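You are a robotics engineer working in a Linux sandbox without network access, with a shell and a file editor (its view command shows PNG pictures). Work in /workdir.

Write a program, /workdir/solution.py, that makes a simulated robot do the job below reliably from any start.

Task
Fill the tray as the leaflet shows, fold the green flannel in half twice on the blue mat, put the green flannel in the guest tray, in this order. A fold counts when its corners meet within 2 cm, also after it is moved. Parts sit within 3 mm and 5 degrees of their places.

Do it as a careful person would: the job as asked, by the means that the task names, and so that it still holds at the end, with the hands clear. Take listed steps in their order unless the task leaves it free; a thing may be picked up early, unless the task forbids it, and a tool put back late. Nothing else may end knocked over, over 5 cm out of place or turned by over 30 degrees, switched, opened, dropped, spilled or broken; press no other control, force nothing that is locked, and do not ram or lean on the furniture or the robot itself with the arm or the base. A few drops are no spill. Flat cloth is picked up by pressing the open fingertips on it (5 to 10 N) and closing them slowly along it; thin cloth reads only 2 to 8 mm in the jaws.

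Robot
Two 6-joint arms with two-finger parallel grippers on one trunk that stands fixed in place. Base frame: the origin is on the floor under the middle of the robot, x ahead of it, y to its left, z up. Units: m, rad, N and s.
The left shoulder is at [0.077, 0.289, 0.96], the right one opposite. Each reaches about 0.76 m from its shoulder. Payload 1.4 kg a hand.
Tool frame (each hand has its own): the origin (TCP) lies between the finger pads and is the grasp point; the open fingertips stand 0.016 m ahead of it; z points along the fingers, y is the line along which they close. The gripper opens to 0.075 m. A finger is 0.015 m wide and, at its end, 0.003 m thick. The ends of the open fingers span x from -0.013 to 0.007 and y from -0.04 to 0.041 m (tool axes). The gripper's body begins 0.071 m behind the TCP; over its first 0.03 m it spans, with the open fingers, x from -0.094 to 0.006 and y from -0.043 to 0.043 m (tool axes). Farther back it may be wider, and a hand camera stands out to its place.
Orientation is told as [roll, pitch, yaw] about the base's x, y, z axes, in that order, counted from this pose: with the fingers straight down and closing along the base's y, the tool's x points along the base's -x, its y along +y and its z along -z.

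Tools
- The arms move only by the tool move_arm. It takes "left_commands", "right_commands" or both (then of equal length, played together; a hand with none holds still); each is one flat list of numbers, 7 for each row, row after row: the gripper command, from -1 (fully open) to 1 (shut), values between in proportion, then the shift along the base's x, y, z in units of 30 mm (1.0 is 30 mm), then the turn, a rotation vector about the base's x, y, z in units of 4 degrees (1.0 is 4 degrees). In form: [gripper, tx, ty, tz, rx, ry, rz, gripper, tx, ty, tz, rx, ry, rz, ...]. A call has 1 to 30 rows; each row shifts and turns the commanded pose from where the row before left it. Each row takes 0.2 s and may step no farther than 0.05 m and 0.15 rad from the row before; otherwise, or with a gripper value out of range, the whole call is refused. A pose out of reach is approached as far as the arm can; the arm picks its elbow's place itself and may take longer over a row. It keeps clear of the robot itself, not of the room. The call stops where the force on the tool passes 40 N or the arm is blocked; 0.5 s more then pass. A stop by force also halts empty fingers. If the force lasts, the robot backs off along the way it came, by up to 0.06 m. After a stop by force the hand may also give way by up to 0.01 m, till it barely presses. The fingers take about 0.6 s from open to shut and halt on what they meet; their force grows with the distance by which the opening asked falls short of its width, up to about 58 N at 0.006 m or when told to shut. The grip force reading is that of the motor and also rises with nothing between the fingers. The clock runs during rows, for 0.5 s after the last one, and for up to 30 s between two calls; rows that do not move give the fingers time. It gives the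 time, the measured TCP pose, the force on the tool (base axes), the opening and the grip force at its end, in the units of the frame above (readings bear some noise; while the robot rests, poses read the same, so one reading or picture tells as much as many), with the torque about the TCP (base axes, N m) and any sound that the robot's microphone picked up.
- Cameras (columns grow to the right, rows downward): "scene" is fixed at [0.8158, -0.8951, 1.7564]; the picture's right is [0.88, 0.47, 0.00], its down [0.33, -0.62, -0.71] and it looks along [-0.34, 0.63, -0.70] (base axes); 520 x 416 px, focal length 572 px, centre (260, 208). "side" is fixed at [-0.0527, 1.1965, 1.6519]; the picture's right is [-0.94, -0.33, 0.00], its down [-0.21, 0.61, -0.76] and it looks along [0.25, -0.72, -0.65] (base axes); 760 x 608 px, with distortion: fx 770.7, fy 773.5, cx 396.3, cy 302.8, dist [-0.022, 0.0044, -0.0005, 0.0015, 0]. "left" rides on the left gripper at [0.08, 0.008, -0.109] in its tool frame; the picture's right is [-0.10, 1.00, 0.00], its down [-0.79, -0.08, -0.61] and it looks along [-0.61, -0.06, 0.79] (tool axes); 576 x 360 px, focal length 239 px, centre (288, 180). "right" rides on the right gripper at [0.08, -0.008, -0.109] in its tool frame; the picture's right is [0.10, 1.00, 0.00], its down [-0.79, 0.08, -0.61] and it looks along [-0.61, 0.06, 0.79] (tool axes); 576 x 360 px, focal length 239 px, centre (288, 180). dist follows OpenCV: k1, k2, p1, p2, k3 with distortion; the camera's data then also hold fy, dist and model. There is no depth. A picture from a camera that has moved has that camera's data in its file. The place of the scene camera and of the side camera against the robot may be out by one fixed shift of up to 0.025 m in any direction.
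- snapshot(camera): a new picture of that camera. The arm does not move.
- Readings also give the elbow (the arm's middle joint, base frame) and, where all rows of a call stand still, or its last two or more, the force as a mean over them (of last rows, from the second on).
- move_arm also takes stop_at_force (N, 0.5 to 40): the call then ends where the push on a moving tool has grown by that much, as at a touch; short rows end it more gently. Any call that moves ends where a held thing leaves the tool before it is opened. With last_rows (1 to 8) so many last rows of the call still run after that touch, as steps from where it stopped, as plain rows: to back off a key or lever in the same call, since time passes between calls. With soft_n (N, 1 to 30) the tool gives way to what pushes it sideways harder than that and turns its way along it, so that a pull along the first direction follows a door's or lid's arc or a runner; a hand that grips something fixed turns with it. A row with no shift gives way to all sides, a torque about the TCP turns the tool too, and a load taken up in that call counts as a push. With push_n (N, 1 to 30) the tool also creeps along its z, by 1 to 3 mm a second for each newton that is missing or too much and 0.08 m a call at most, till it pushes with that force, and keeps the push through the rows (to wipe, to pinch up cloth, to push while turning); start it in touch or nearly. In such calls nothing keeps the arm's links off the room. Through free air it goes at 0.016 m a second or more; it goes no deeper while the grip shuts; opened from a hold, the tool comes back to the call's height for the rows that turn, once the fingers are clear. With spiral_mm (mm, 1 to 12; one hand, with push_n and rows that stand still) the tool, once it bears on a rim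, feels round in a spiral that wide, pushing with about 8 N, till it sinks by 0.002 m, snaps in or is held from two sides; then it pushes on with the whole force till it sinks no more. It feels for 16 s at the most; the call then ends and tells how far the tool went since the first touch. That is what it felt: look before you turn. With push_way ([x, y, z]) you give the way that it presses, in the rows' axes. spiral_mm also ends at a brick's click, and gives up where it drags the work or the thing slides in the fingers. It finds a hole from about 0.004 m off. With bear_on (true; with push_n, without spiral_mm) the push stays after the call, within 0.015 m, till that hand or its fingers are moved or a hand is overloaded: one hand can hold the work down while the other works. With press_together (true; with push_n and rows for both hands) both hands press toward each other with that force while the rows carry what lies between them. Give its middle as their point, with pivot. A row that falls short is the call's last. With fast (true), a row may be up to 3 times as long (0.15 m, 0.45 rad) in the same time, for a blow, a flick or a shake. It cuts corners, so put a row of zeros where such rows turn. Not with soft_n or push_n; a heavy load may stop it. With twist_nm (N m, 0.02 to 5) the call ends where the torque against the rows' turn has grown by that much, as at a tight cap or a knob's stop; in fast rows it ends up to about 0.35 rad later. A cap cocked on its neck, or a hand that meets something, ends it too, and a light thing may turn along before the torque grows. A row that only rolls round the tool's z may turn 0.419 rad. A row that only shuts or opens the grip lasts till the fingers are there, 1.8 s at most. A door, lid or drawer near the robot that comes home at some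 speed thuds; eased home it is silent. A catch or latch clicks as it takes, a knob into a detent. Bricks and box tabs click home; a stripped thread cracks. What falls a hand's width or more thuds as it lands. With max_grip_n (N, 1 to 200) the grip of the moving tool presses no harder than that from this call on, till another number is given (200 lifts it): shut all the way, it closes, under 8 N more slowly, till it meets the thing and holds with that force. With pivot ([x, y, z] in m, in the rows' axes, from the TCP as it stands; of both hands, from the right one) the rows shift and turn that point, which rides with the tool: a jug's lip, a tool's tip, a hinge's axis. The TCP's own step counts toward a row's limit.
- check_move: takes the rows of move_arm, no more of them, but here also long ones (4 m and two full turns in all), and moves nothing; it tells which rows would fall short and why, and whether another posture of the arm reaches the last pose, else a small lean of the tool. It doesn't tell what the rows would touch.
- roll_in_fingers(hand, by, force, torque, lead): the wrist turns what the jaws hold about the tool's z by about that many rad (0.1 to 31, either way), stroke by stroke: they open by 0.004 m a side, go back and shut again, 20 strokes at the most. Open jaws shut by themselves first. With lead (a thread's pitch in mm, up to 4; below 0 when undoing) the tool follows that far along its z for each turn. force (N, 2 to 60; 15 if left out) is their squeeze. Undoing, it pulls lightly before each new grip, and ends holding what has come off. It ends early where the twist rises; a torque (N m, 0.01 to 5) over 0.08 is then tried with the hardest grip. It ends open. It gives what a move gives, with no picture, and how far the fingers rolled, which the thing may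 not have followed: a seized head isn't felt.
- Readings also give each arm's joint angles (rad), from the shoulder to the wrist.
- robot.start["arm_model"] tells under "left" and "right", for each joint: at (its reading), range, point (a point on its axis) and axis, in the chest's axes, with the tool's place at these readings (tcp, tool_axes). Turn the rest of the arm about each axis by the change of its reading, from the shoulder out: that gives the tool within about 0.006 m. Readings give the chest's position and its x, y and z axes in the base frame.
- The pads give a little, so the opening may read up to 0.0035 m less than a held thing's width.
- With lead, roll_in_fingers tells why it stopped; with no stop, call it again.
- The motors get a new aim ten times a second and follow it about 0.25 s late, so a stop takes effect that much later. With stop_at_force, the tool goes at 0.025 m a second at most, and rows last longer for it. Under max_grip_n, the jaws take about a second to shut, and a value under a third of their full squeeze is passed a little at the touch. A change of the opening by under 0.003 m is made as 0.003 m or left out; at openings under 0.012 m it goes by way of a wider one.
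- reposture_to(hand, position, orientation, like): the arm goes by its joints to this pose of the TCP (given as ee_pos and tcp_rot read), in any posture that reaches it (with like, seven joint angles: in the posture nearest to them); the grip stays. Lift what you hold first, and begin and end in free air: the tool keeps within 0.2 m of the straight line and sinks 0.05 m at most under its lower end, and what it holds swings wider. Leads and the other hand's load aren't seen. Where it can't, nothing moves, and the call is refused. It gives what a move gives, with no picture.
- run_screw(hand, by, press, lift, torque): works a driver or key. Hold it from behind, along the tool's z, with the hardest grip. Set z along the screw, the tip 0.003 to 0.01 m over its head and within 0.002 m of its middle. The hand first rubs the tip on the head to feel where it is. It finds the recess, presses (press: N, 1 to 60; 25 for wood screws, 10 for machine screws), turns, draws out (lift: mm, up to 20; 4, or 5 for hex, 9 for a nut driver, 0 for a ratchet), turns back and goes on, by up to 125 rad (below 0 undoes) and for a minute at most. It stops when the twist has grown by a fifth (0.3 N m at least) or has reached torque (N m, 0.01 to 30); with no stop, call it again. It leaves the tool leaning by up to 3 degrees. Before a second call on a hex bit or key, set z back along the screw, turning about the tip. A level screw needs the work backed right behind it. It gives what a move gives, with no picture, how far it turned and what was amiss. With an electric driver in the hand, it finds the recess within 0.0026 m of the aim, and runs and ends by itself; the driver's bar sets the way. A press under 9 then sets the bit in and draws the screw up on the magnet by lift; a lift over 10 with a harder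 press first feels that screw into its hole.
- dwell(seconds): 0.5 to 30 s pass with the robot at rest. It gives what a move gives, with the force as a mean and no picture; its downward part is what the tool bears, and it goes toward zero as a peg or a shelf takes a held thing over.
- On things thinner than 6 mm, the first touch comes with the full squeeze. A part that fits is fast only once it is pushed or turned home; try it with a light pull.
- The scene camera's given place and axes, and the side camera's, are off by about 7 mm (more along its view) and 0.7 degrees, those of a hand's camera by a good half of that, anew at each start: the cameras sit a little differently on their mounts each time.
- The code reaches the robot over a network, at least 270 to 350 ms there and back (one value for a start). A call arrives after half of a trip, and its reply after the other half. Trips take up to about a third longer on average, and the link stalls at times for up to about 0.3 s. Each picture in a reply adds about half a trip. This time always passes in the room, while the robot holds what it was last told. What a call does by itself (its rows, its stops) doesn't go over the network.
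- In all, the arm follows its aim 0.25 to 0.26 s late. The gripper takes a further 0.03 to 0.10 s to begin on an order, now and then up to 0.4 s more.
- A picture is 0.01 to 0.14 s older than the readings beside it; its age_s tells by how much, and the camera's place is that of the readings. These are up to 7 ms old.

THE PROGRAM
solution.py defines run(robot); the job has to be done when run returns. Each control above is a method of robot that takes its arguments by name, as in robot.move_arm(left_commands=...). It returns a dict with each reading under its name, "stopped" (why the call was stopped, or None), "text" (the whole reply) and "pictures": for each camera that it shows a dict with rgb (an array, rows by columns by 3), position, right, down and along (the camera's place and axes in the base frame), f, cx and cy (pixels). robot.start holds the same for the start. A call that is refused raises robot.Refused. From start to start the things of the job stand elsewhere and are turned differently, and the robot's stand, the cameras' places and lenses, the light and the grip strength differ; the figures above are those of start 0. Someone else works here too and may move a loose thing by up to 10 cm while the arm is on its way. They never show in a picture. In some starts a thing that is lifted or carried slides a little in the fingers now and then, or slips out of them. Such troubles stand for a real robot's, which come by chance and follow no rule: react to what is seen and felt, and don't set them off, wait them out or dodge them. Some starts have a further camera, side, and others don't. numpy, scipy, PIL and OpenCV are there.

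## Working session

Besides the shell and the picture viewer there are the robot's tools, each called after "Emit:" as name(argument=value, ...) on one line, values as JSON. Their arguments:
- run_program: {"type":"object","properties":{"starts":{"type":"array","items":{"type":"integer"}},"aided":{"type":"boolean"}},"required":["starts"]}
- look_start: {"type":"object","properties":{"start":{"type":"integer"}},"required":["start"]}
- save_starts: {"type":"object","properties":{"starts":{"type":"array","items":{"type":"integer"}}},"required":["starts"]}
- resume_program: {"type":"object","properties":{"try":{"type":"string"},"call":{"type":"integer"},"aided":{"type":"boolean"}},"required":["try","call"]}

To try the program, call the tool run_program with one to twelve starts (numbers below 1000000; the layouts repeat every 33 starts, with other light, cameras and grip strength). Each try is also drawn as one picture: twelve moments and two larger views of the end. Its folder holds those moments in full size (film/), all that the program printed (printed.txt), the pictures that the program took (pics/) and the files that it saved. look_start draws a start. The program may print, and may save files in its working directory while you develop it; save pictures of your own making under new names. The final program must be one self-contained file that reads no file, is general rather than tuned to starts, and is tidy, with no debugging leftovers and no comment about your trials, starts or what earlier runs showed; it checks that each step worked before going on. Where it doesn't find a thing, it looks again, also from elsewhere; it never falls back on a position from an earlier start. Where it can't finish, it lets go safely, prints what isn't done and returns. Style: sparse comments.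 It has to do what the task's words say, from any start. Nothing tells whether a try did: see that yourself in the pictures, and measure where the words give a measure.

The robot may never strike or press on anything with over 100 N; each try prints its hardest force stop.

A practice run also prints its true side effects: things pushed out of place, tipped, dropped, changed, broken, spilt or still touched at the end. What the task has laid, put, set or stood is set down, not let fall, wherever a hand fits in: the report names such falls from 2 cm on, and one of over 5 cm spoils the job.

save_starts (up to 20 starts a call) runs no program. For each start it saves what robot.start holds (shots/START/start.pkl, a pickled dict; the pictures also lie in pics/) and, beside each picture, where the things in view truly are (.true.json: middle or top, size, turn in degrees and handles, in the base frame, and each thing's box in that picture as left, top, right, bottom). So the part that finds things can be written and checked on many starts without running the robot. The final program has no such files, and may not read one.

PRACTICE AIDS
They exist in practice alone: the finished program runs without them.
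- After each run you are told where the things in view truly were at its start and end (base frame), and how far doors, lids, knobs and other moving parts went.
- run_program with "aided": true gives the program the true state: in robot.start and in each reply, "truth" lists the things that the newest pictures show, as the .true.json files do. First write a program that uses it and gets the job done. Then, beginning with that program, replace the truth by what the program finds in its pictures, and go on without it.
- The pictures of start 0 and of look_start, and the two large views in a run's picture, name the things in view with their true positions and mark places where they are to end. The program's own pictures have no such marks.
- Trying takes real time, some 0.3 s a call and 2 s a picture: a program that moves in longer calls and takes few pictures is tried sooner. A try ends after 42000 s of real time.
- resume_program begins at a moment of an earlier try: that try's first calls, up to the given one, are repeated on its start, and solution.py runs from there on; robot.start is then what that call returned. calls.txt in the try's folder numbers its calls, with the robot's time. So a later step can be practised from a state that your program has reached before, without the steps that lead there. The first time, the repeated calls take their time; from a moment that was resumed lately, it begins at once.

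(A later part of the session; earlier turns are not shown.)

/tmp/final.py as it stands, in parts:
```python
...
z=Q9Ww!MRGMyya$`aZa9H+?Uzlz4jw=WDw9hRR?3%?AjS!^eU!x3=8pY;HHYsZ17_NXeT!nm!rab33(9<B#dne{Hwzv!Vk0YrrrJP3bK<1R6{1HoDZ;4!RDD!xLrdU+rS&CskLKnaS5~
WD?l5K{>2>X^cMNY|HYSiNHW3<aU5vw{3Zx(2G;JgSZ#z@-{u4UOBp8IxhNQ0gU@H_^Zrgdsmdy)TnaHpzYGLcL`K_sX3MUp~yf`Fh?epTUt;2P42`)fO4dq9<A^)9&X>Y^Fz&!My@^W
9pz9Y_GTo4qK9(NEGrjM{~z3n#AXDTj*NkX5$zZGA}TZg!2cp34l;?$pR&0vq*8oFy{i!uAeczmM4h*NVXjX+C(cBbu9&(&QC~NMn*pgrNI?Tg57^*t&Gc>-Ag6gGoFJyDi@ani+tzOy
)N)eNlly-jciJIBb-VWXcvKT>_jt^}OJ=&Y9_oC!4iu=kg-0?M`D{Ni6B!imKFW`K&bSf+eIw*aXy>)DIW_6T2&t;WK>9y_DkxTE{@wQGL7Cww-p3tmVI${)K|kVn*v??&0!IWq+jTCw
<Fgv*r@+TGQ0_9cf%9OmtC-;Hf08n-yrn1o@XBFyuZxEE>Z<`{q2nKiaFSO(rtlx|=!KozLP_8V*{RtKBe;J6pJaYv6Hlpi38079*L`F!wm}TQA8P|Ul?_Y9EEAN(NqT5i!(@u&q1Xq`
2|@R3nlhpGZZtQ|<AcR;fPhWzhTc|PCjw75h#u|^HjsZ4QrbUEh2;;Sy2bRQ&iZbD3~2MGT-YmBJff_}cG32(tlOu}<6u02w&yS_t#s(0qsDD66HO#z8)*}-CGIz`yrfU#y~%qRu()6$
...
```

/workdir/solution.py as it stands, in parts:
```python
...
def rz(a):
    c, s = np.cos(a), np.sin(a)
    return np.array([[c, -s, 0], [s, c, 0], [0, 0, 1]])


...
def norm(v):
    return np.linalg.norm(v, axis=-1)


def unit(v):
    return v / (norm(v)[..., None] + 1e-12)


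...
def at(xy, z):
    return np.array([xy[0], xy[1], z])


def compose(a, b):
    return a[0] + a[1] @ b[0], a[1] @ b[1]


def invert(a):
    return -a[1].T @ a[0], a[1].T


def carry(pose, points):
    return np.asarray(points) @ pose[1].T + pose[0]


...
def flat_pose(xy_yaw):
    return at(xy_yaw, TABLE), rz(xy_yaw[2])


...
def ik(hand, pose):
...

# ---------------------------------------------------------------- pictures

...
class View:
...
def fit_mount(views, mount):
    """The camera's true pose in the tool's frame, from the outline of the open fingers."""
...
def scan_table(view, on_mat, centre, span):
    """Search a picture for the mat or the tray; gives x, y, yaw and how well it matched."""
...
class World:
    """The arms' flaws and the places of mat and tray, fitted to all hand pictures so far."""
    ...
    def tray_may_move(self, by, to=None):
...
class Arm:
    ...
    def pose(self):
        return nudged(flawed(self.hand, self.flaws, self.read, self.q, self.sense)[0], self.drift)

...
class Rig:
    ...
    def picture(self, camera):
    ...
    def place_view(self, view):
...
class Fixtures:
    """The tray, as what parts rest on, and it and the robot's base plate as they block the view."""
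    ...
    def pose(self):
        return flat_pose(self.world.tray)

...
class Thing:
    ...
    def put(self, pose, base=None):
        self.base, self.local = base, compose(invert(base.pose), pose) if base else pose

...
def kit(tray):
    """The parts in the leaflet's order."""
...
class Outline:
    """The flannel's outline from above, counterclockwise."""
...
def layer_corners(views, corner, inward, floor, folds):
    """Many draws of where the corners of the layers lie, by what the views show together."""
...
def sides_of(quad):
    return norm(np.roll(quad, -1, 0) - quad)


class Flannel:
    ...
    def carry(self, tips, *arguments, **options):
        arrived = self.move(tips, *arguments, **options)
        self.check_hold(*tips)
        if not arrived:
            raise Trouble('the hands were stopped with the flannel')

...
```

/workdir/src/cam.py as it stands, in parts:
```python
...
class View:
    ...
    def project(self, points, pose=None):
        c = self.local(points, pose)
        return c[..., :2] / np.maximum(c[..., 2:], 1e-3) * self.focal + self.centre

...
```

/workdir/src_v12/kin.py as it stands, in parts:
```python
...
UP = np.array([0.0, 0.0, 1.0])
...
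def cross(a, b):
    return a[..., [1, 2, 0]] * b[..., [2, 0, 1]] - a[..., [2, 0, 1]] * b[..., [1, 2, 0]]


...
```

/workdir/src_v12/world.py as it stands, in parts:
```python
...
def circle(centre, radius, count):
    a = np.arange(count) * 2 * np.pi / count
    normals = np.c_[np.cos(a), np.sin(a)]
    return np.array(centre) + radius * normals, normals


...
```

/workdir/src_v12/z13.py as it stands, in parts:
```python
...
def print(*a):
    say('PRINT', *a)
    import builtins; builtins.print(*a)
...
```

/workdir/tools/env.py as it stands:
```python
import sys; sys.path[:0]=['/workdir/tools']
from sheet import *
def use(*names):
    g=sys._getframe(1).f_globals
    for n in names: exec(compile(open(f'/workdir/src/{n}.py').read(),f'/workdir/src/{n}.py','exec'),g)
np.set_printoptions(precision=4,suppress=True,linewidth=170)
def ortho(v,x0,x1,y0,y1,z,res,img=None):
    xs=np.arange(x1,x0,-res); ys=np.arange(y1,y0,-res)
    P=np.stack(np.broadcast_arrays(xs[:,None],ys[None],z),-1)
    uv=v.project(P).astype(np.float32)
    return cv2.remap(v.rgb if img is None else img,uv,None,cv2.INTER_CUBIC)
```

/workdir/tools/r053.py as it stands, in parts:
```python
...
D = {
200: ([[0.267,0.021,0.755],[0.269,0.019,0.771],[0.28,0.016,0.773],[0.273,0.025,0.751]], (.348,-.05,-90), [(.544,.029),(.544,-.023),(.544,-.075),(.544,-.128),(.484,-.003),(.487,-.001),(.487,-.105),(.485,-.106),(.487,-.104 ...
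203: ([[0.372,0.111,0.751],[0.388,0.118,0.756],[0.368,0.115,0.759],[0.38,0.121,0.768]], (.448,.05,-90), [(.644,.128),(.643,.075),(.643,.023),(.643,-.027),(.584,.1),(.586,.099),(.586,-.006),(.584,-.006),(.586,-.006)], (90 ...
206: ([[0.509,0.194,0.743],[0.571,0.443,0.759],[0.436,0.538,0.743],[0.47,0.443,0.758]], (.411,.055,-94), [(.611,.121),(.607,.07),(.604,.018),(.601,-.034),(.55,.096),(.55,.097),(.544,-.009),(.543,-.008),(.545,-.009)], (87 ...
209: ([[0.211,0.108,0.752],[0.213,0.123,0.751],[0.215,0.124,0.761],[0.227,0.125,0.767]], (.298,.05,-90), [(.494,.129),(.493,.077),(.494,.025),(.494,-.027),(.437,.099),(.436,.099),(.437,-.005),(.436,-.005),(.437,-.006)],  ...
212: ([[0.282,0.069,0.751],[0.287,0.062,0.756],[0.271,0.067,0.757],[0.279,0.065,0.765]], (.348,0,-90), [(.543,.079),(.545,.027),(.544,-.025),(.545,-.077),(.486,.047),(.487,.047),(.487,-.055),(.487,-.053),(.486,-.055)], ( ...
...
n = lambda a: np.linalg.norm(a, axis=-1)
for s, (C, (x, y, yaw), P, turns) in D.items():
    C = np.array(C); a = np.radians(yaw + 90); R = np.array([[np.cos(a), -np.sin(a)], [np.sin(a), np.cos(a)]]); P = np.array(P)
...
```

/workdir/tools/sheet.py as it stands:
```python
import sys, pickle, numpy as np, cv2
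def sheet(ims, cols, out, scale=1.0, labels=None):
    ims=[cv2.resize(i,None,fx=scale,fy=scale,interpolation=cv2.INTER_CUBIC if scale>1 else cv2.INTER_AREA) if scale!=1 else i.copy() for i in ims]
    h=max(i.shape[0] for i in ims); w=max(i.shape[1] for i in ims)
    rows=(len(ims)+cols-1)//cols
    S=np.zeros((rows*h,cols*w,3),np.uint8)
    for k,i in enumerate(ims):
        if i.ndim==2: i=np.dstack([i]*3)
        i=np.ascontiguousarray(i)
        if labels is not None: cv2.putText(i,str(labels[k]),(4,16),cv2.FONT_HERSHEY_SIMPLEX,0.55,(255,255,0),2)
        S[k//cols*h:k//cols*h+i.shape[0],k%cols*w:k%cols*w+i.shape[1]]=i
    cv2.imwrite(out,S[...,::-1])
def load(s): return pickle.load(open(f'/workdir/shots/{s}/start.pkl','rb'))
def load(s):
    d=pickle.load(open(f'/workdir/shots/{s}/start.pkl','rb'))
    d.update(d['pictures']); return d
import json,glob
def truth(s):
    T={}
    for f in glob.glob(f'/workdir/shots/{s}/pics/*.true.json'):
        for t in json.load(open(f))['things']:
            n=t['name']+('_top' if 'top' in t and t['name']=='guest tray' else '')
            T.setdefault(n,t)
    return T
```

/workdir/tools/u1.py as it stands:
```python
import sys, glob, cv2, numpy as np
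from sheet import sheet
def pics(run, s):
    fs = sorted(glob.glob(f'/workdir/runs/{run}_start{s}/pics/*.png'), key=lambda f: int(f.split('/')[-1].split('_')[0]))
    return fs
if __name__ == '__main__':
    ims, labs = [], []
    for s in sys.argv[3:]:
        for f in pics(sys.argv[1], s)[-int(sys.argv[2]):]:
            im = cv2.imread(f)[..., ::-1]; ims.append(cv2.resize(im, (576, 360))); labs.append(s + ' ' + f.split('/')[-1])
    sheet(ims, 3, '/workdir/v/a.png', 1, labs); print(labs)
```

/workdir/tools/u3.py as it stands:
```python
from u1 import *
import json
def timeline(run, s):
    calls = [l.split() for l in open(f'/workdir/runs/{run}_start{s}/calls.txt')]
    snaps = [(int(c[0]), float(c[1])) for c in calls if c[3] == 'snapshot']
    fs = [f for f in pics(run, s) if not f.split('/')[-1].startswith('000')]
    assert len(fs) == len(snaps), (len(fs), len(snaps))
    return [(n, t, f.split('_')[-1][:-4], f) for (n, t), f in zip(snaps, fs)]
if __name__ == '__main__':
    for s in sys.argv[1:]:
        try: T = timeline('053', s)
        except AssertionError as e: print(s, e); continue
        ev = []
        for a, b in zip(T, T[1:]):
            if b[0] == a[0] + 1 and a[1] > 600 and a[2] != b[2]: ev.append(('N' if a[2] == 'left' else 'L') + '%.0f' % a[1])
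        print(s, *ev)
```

View /workdir/v/a.png

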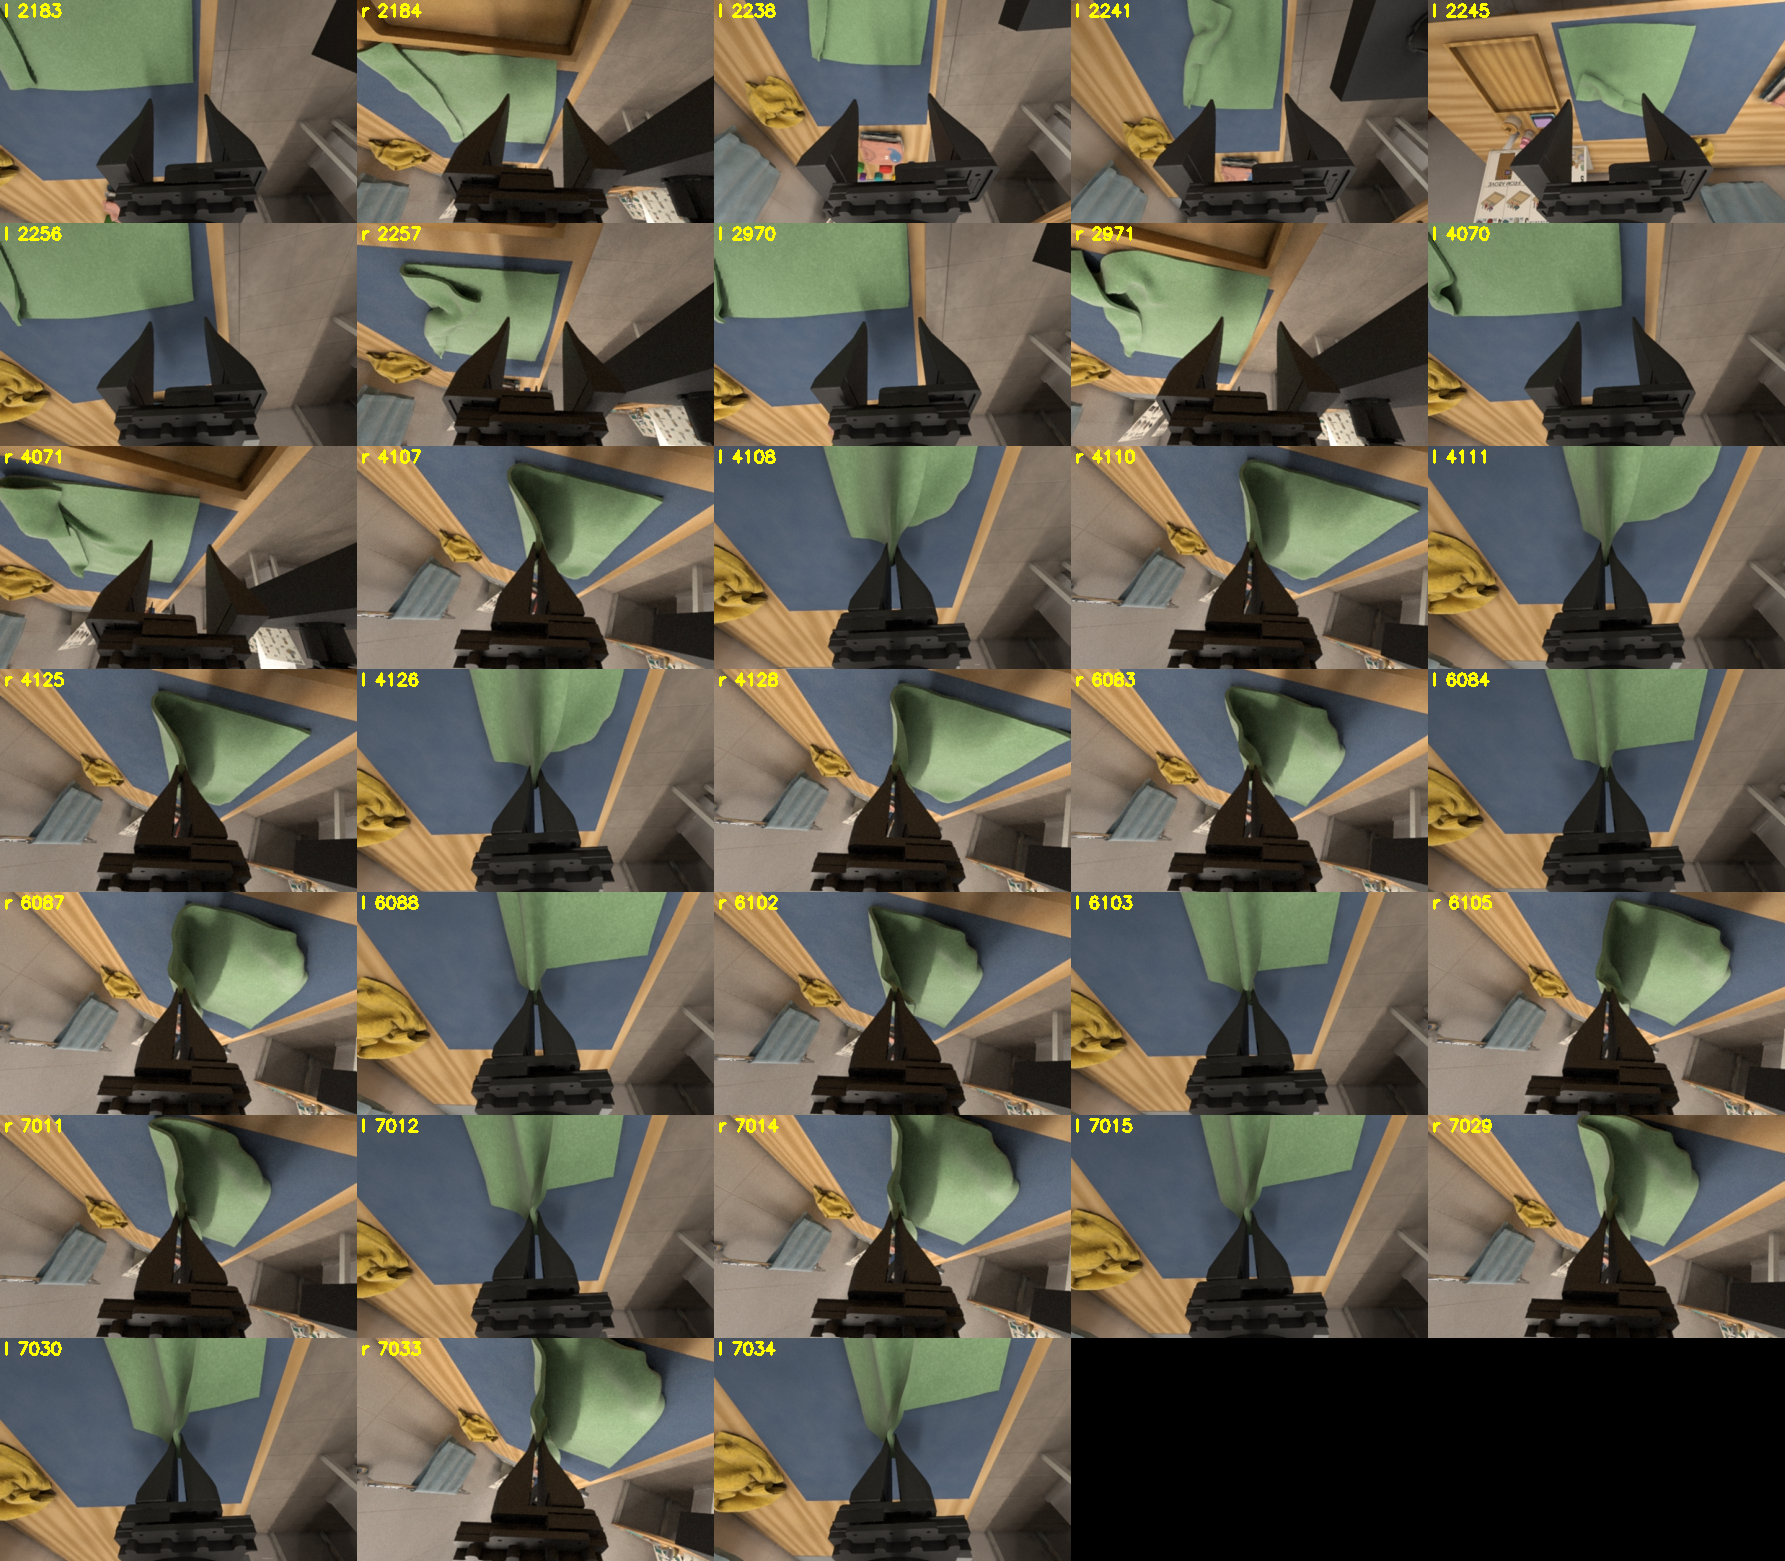

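```bash
cd /workdir/tools; cat > u5.py <<'EOF'
# offline replay of the judge on an unaided run: u5.py RUN starts...
from u3 import *
import types, pickle
S = types.ModuleType('sol'); sys.modules['sol'] = S
exec(compile(open('/workdir/runs/053_start200/solution.py').read(), 'sol.py', 'exec'), S.__dict__)
def pic(f):
    d = json.load(open(f[:-4] + '.json')); d['rgb'] = cv2.imread(f)[..., ::-1]; return d
class Replay:
    def __init__(s, run, start):
        s.start = pickle.load(open(f'/workdir/shots/{start}/start.pkl', 'rb')); s.T = timeline(run, start)
        rig = s.rig = S.Rig(s)
        fixed = [S.View(pic(f)) for n, t, c, f in s.T[:2] if c not in S.SIDE]
        scans = [(S.scan_table(v, False, (0.45, 0.0), (0.25, 0.3)), S.scan_table(v, True, (0.47, 0.35), (0.25, 0.4))) for v in fixed]
        (tray, _), (mat, _) = max(scans, key=lambda scan: scan[0][1] + scan[1][1]); rig.world = S.World(tray, mat)
        for k, e in enumerate(s.T[len(fixed):len(fixed) + 10]):
            v = s.view(e, False); arm = rig.arms[e[2]]
            if k % 5 == 0: arm.mount = S.fit_mount([v, S.View(s.start['pictures'][e[2]])], arm.given_mount)
            rig.place_view(v)
        fx = S.Fixtures(rig.world)
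        for part in S.kit(fx): part.put(part.seat, fx); rig.things.append(part)
    def snapshot(s, camera): return dict(pictures={camera: s.now})
    def view(s, e, place=True):
        s.now = pic(e[3]); arm = s.rig.arms[e[2]]
        arm.read = S.compose(S.View(s.now).given, S.invert(arm.given_mount)); q = S.ik(arm.hand, arm.read)
        arm.sense = np.sign(q - arm.q); arm.q = q; arm.opening = S.JAW
        v = s.rig.picture(e[2])
        return s.rig.place_view(v) if place else v
if __name__ == '__main__':
    from r053 import D
    out = {}
    for st in sys.argv[2:]:
        R = Replay(sys.argv[1], st); rig = R.rig; rig.world.tray_may_move(0.003)
        V = [R.view(e) for e in R.T[-14:]]
        near = [v for v in V[-4:] if v.pose[0][2] < 1.03]
        C, (x, y, yaw), *_ = D[int(st)]
        C = S.carry(S.flat_pose(rig.world.tray), (np.array(C) - [x, y, .74]) @ S.rz(np.radians(yaw + 90)) + S.at(S.BAY, 0)); C = C[np.argsort(C[:, 2])]
        k = len(V) - len(near)
        quad = np.roll(S.Outline(rig.world, V[k - 2:k], 0.022).quad(), 1, 0); inward = S.unit(quad[2] - quad[0])
        draws = S.layer_corners(near, quad[0], inward, .748, 2); X = draws[..., :2]; gaps = S.norm(X[:, :, None] - X[:, None]).max((1, 2)) * 1e3
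        M = draws.mean(0); o = S.at(quad[0], .748)
        print(st, len(near), 'true %.1f est %.1f P20 %.2f P19 %.2f P18 %.2f' % (S.norm(C[:, None, :2] - C[:, :2]).max() * 1e3, np.median(gaps), (gaps < 20).mean(), (gaps < 19).mean(), (gaps < 18).mean()), (S.sides_of(quad) * 1e3).round(), '\n    est', ((M - o) * 1e3).round().tolist(), 'sd', (S.norm(X.std(0)) * 1e3).round(1), '\n   true', ((C - o) * 1e3).round().tolist(), flush=True)
        out[st] = dict(views=[dict(rgb=v.rgb, mask=v.free, pose=v.pose, focal=v.focal, centre=v.centre) for v in near], C=C, quad=quad)
    pickle.dump(out, open(f'/workdir/net/ends_{sys.argv[1]}.pkl', 'wb'))
EOF
sed -i 's/^for s, (C/for s, (C/; s/in D.items():/in D.items() if __name__ == "__main__" else ():/' r053.py; timeout 550 python u5.py 053 200 203 209 212 215 218 221 224 227 230 231 2>&1 | cut -c1-200 | tail -40
```

```text
200 4 true 13.9 est 14.2 P20 1.00 P19 0.99 P18 0.96 [157. 158. 164. 163.] 
    est [[10.0, 4.0, 4.0], [4.0, 1.0, 8.0], [7.0, -1.0, 21.0], [18.0, -4.0, 25.0]] sd [1.9 1.8 2.1 1.8] 
   true [[10.0, 5.0, 3.0], [4.0, 1.0, 7.0], [6.0, -1.0, 23.0], [17.0, -4.0, 25.0]]
203 4 true 20.2 est 14.8 P20 1.00 P19 0.98 P18 0.95 [156. 161. 165. 157.] 
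    est [[7.0, -11.0, 3.0], [5.0, -10.0, 6.0], [4.0, -8.0, 11.0], [16.0, -1.0, 19.0]] sd [2.4 3.3 2.3 1.9] 
   true [[8.0, -11.0, 3.0], [24.0, -4.0, 8.0], [4.0, -7.0, 11.0], [16.0, -1.0, 20.0]]
209 4 true 23.3 est 15.1 P20 0.99 P19 0.99 P18 0.91 [155. 159. 160. 157.] 
    est [[0.0, -6.0, 5.0], [0.0, -5.0, 9.0], [1.0, -4.0, 14.0], [14.0, -3.0, 20.0]] sd [2.1 2.4 1.9 1.9] 
   true [[1.0, -7.0, 3.0], [-1.0, -22.0, 4.0], [3.0, -6.0, 13.0], [15.0, -5.0, 19.0]]
212 4 true 16.8 est 12.0 P20 1.00 P19 1.00 P18 1.00 [155. 163. 166. 152.] 
    est [[14.0, 1.0, 3.0], [8.0, 0.0, 8.0], [4.0, -0.0, 9.0], [12.0, -2.0, 17.0]] sd [1.8 5.5 1.8 1.9] 
   true [[15.0, 2.0, 3.0], [20.0, -5.0, 8.0], [4.0, -0.0, 9.0], [12.0, -2.0, 17.0]]
215 4 true 14.6 est 14.8 P20 0.99 P19 0.99 P18 0.95 [157. 160. 164. 160.] 
    est [[9.0, 1.0, 4.0], [3.0, -5.0, 9.0], [4.0, -11.0, 19.0], [10.0, -1.0, 24.0]] sd [2.5 2.5 2.9 1.9] 
   true [[8.0, 3.0, 3.0], [2.0, -4.0, 11.0], [4.0, -11.0, 19.0], [9.0, -0.0, 25.0]]
218 4 true 11.0 est 10.6 P20 1.00 P19 1.00 P18 1.00 [158. 160. 163. 159.] 
    est [[9.0, 2.0, 5.0], [3.0, -1.0, 12.0], [8.0, -4.0, 21.0], [13.0, -3.0, 25.0]] sd [1.8 2.3 2.1 1.8] 
   true [[9.0, 3.0, 5.0], [3.0, -2.0, 9.0], [8.0, -4.0, 20.0], [14.0, -4.0, 24.0]]
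221 4 true 16.2 est 16.2 P20 0.99 P19 0.97 P18 0.85 [161. 162. 163. 167.] 
    est [[18.0, -3.0, 4.0], [18.0, -3.0, 7.0], [5.0, -11.0, 14.0], [20.0, -6.0, 23.0]] sd [1.9 2.1 1.8 1.9] 
   true [[17.0, -4.0, 3.0], [16.0, -2.0, 9.0], [4.0, -11.0, 14.0], [19.0, -5.0, 24.0]]
224 4 true 13.6 est 14.2 P20 1.00 P19 1.00 P18 0.99 [160. 158. 159. 159.] 
    est [[14.0, 3.0, 4.0], [5.0, -4.0, 9.0], [4.0, -4.0, 16.0], [8.0, -8.0, 22.0]] sd [3.2 2.1 2.4 1.9] 
   true [[15.0, 4.0, 3.0], [4.0, -4.0, 8.0], [5.0, -4.0, 14.0], [8.0, -7.0, 22.0]]
227 4 true 13.0 est 12.8 P20 1.00 P19 1.00 P18 1.00 [157. 155. 160. 163.] 
    est [[14.0, 4.0, 3.0], [5.0, 3.0, 8.0], [3.0, -2.0, 16.0], [9.0, -2.0, 23.0]] sd [1.8 1.9 2.2 1.6] 
   true [[14.0, 4.0, 3.0], [5.0, 3.0, 8.0], [3.0, -2.0, 16.0], [9.0, -2.0, 23.0]]
230 4 true 15.0 est 15.4 P20 0.99 P19 0.98 P18 0.93 [161. 157. 164. 157.] 
    est [[3.0, -9.0, 3.0], [4.0, -9.0, 6.0], [4.0, 0.0, 13.0], [15.0, -1.0, 19.0]] sd [2.1 3.6 1.8 1.8] 
   true [[3.0, -8.0, 3.0], [3.0, -10.0, 9.0], [3.0, 1.0, 13.0], [15.0, -1.0, 19.0]]
231 4 true 12.2 est 13.4 P20 1.00 P19 1.00 P18 0.99 [158. 161. 165. 163.] 
    est [[12.0, -4.0, 3.0], [1.0, -5.0, 8.0], [3.0, -2.0, 13.0], [14.0, -4.0, 20.0]] sd [3.  2.4 1.7 1.8] 
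   true [[13.0, -3.0, 3.0], [1.0, -5.0, 8.0], [3.0, -2.0, 14.0], [13.0, -4.0, 20.0]]
```

```bash
cd /workdir/tools; cat > u6.py <<'EOF'
from env import *
use('kin', 'cam')
E = pickle.load(open('/workdir/net/ends_053.pkl', 'rb')); ims = []; labs = []
for st in sys.argv[1:]:
    e = E[st]; inward = unit(e['quad'][2] - e['quad'][0]); target = at(e['quad'][0] + .008 * inward, .762)
    for o in e['views']:
        v = object.__new__(View); v.pose = o['pose']; v.focal = o['focal']; v.centre = o['centre']
        eye = v.pose[0]; z = unit(target - eye); x = unit(cross(z, UP + .3 * at(inward, 0))); axes = np.array([x, cross(z, x)]); N = 440; px = .1 / N
        uv = v.project(target + (np.dstack(np.meshgrid(np.arange(N), np.arange(N))) - N / 2) @ axes * px).astype(np.float32)
        im = cv2.remap(o['rgb'], uv, None, cv2.INTER_CUBIC); im = (255 * (im / 255) ** .7).astype(np.uint8)
        for c, col in zip(e['C'], ((255, 0, 0), (255, 255, 0), (0, 0, 255), (255, 0, 255))):
            p = (c - eye) @ axes.T / ((c - eye) @ z) * norm(target - eye) / px + N / 2; cv2.circle(im, tuple(p.round().astype(int)), 3, col, 1)
        ims.append(im); labs.append('%s %.2f %.2f' % (st, np.arccos(-z[2]), norm(target - eye)))
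sheet(ims, 4, '/workdir/v/a.png', 1, labs)
EOF
python u6.py 203 209 212 230
```

```text
(no output)
```

View /workdir/v/a.png

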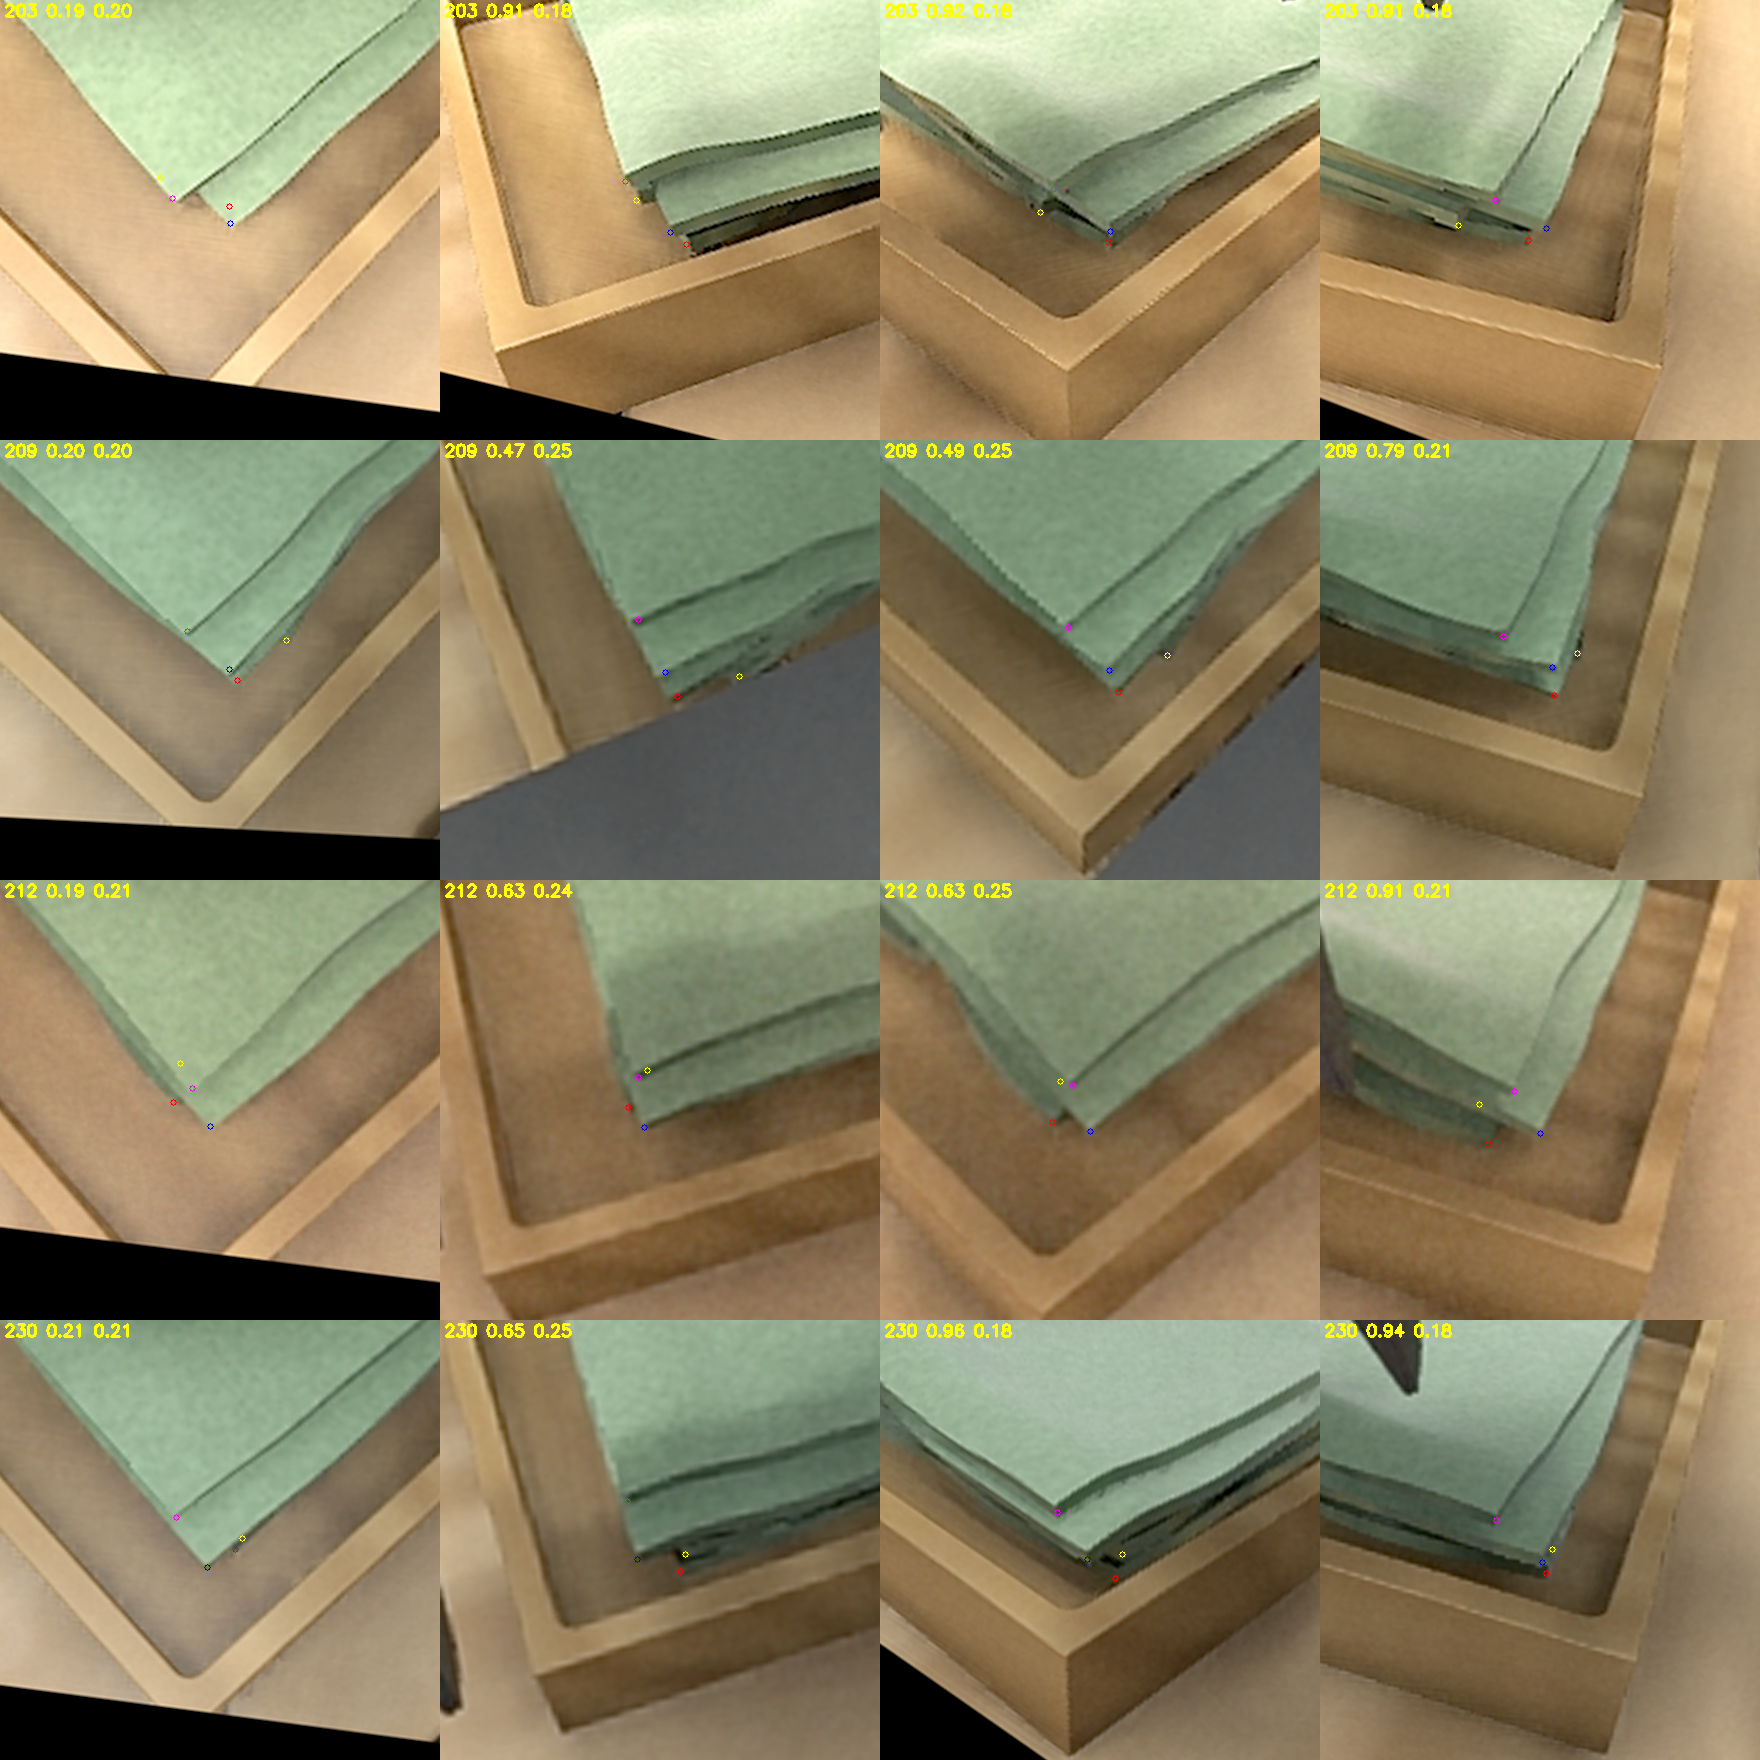

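```bash
cd /workdir/net; ls -la | cut -c24-100 | head -70; cat train.py
```

```text
nt      4096 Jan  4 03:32 .
nt      4096 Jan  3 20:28 ..
nt      2614 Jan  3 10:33 a.log
nt    560522 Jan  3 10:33 a.pkl
nt      1266 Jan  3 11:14 chk.py
nt      1009 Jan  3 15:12 chk2.py
nt      1707 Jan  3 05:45 common.py
nt  36514082 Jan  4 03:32 ends_053.pkl
nt       345 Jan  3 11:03 f0.log
nt    560522 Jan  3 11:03 f0.pkl
nt       345 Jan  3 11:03 f1.log
nt    560522 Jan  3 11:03 f1.pkl
nt      1409 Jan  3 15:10 f3.py
nt   3768548 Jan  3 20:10 feat_h1_051.pkl
nt   4348299 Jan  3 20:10 feat_h1_052.pkl
nt   3768548 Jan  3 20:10 feat_k2_051.pkl
nt   4348299 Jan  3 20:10 feat_k_052.pkl
nt      1254 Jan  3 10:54 fuse.py
nt      3426 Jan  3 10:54 fuse2.py
nt      2620 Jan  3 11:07 g0.log
nt    276015 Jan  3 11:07 g0.pkl
nt      2620 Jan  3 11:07 g1.log
nt    276015 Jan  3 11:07 g1.pkl
nt      2620 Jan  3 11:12 g2.log
nt    276015 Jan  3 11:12 g2.pkl
nt      2620 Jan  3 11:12 gall.log
nt    276015 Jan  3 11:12 gall.pkl
nt       291 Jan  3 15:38 gen1.log
nt       499 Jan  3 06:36 gen2.log
nt       338 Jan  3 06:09 go1.sh
nt       490 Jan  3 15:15 go2.sh
nt      2623 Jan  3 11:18 h1.log
nt    276015 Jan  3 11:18 h1.pkl
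nt  15817837 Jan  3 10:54 heat_a.pkl
nt  15817837 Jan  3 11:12 heat_g#.pkl
nt  11534579 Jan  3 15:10 heat_h1.pkl
nt  15817837 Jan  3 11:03 heat_s.pkl
nt      1206 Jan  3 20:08 j1.py
nt      1323 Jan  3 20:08 j2.py
nt       793 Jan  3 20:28 j3.py
nt      2556 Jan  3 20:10 k.log
nt    276015 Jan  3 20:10 k.pkl
nt      2638 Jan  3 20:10 k2.log
nt    276015 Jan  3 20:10 k2.pkl
nt      4327 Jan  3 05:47 model.py
nt      2638 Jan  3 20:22 p.log
nt    276015 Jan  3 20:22 p.pkl
nt      1096 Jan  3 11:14 pack.py
nt   5452594 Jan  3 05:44 real_045.pkl
nt  21807769 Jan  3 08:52 real_048.pkl
nt  91174952 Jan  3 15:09 real_051.pkl
nt 105408515 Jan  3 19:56 real_052.pkl
nt   4147504 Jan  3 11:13 real_s047.pkl
nt   4024618 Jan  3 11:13 real_s048.pkl
nt   5665201 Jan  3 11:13 real_s049.pkl
nt   6350210 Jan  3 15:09 real_s051.pkl
nt   8642364 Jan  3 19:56 real_s052.pkl
nt      2616 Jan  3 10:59 s.log
nt    276015 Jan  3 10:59 s.pkl
nt       620 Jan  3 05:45 s1.py
nt       729 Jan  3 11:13 still.py
nt 110736734 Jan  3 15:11 syn_11_0.npz
nt 110736734 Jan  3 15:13 syn_11_1.npz
nt 110736734 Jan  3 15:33 syn_11_10.npz
nt 110736734 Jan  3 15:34 syn_11_11.npz
nt 110736734 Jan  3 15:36 syn_11_12.npz
nt 110736734 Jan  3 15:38 syn_11_13.npz
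nt 110736734 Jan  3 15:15 syn_11_2.npz
nt 110736734 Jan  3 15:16 syn_11_3.npz
from model import *
import time, argparse
cv2.setNumThreads(1)
ap = argparse.ArgumentParser()
for k, v in dict(name='a', steps=20000, cfg='16,32,48,1,2,1', real=0., runs='045,046,047', init='', lr=.01, hold='', batch=32, teach='').items(): ap.add_argument('--' + k, type=type(v), default=v)
A = ap.parse_args(); rng = np.random.default_rng()
R = reals(A.runs.split(',')); held = lambda o: A.hold == 'all' or (A.hold and o['start'] % 3 == int(A.hold))
train, test = [o for o in R if not held(o)], [o for o in R if held(o)] or R[::3]
train += [o for o in train if len(o['C']) == 4]
def degrade(im, strong):
    im = im.astype(F); s = rng.uniform(.25, 1.25) if strong else rng.uniform(-.8, .8)
    if s > .3: im = cv2.GaussianBlur(im, (0, 0), s)
    if rng.random() < .5: im = im + F(rng.uniform(0, 1.0 if strong else .5)) * (im - cv2.GaussianBlur(im, (0, 0), rng.uniform(.7, 1.5)))
    if strong:
        g = im[..., 1:2]; im = g + cv2.GaussianBlur(im - g, (0, 0), rng.uniform(.3, 1.3))
    a, b = rng.integers(0, 400, 2); im = im + NOISE[rng.integers(2), a:a + SIZE, b:b + SIZE] * F(rng.uniform(0, 4 if strong else 2))
    im = np.clip(im * np.exp(rng.standard_normal(3) * .03 + rng.standard_normal() * .1).astype(F), 0, 255)
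    return 170 * (im / 170) ** F(np.exp(rng.standard_normal() * .13))
NOISE = rng.standard_normal((2, 512, 512, 3)).astype(F) * .6 + rng.standard_normal((2, 512, 512, 1)).astype(F) * .8; NOISE[1] = cv2.GaussianBlur(NOISE[1], (0, 0), .7) * 2
def holes(mask, p):
    if rng.random() < .3 * p:
        t = np.array([rng.uniform(0, 96), rng.uniform(-5, 42)]); a = -np.pi / 2 + rng.uniform(-.8, .8)
        cv2.fillConvexPoly(mask, np.int32([t + [-2, 0], t + [2, 0], t + 120 * np.array([np.cos(a + .3), np.sin(a + .3)]), t + 120 * np.array([np.cos(a - .3), np.sin(a - .3)])]), 0)
    if rng.random() < .25 * p:
        a = rng.uniform(-.5, np.pi + .5); n = np.array([np.cos(a), np.sin(a)]); t = 48 + n * rng.uniform(25, 55); e = np.array([-n[1], n[0]]) * 200
        cv2.fillConvexPoly(mask, np.int32([t + e, t - e, t - e + 200 * n, t + e + 200 * n]), 0)
    return mask
def real_sample(o, aug):
    j = rng.standard_normal(2) * rng.choice([.005, .01]) * aug; inward = rz(rng.standard_normal() * .15 * aug)[:2, :2] @ o['inward']
    P = at(np.median(o['C'], 0)[:2] + .008 * inward + j, o['floor'] + .014)
    im, mask, tilt, Rm, f = real_crop(o, P, inward, np.exp(rng.standard_normal() * .05 * aug)); uv = pixels(labels(o), o['pose'][0], Rm, f)
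    return (features(degrade(im, 0), holes(mask, .5), tilt + rng.standard_normal() * .04) if aug else features(im, mask, tilt)), uv
def synth():
    while True:
        for p in rng.permutation(glob.glob('syn_*.npz')):
            try: D = np.load(p); im, uv, tilt = D['im'], D['uv'], D['tilt']
            except Exception: continue
            for i in rng.permutation(len(im)): yield features(degrade(im[i], 1), holes(np.ones((SIZE, SIZE), np.uint8), 1), tilt[i]), uv[i]
S = synth(); CELL = np.arange(48) * 2 + .5
def targets(uv):
    ok = np.isfinite(uv[..., 0]); u = np.clip(np.nan_to_num(uv), 0, 95)
    gx, gy = (np.exp(-.5 * ((CELL - u[..., k, None]) / 1.15) ** 2) for k in (0, 1))
    return (gy[..., :, None] * gx[..., None, :] / (gx.sum(-1) * gy.sum(-1))[..., None, None] * ok[..., None, None]).astype(F), ok
def evaluate(net):
    E = []; NL = []
    for a in range(0, len(test), 8):
        x, uv = map(np.array, zip(*[real_sample(o, 0) for o in test[a:a + 8]])); lp = logsoft(net(x)); T, ok = targets(uv); p = np.exp(lp)
        e = norm(np.stack([p.sum(2) @ CELL, p.sum(3) @ CELL], -1) - uv); four = ok.all(1); E.append(e[four]); NL.append(-(T * lp).sum((2, 3))[four])
    return 'real nll %s med %s' % (np.vstack(NL).mean(0).round(2), np.median(np.vstack(E), 0).round(1))
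net = loadnet(A.init) if A.init else Net(*map(int, A.cfg.split(','))); print('params', sum(c.W.size for c in net.all))
for c in net.all: c.m = np.zeros_like(c.W); c.v = np.zeros_like(c.W); c.mb = np.zeros_like(c.b); c.vb = np.zeros_like(c.b)
def ortho_(G):
    X = G.T / (np.linalg.norm(G) + 1e-9) if G.shape[0] > G.shape[1] else G / (np.linalg.norm(G) + 1e-9)
    for _ in range(5): M = X @ X.T; X = 3.4445 * X + (-4.775 * M + 2.0315 * M @ M) @ X
    return X.T if G.shape[0] > G.shape[1] else X
t0 = time.time(); run = []
for step in range(1, A.steps + 1):
    for c in net.all: c.gW = np.zeros_like(c.W); c.gb = np.zeros_like(c.b)
    for _ in range(A.batch // 4):
        B = []
        for _ in range(4):
            x, uv = real_sample(train[rng.integers(len(train))], 1) if rng.random() < A.real else next(S)
            if rng.random() < .5: x, uv = x[:, ::-1], np.c_[95 - uv[:, 0], uv[:, 1]]
            B.append((x, uv))
        x, uv = map(np.array, zip(*B)); lp = logsoft(net(x)); T, ok = targets(uv); run.append(np.where(ok, -(T * lp).sum((2, 3)), np.nan))
        net.back(np.ascontiguousarray(((np.exp(lp) * ok[..., None, None] - T) / F(A.batch)).transpose(0, 2, 3, 1), F))
    lr = A.lr * min(1, step / 100) * min(1, 1.4 * (1 - step / A.steps) + .01)
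    for c in net.all:
        c.mb = .9 * c.mb + .1 * c.gb; c.vb = .99 * c.vb + .01 * c.gb ** 2; c.b -= F(lr * .2) * c.mb / (np.sqrt(c.vb / (1 - .99 ** step)) + 1e-8)
        c.m = F(.93) * c.m + c.gW
        if c is net.head:
            c.v = .99 * c.v + .01 * c.gW ** 2; c.W -= F(lr * .2 * .07) * c.m / (np.sqrt(c.v / (1 - .99 ** step)) + 1e-8)
        else:
            G = (c.gW + F(.93) * c.m).reshape(-1, c.W.shape[2]); c.W *= F(1 - lr * .015); c.W -= (F(lr * max(1, G.shape[1] / G.shape[0]) ** .5) * ortho_(G)).reshape(c.W.shape)
    if step % max(A.steps // 30, 50) == 0 or step == A.steps:
        print(step, '%.0fs' % (time.time() - t0), np.nanmean(np.vstack(run), 0).round(2), evaluate(net), flush=True); run = []; net.save(A.name + '.pkl')
```

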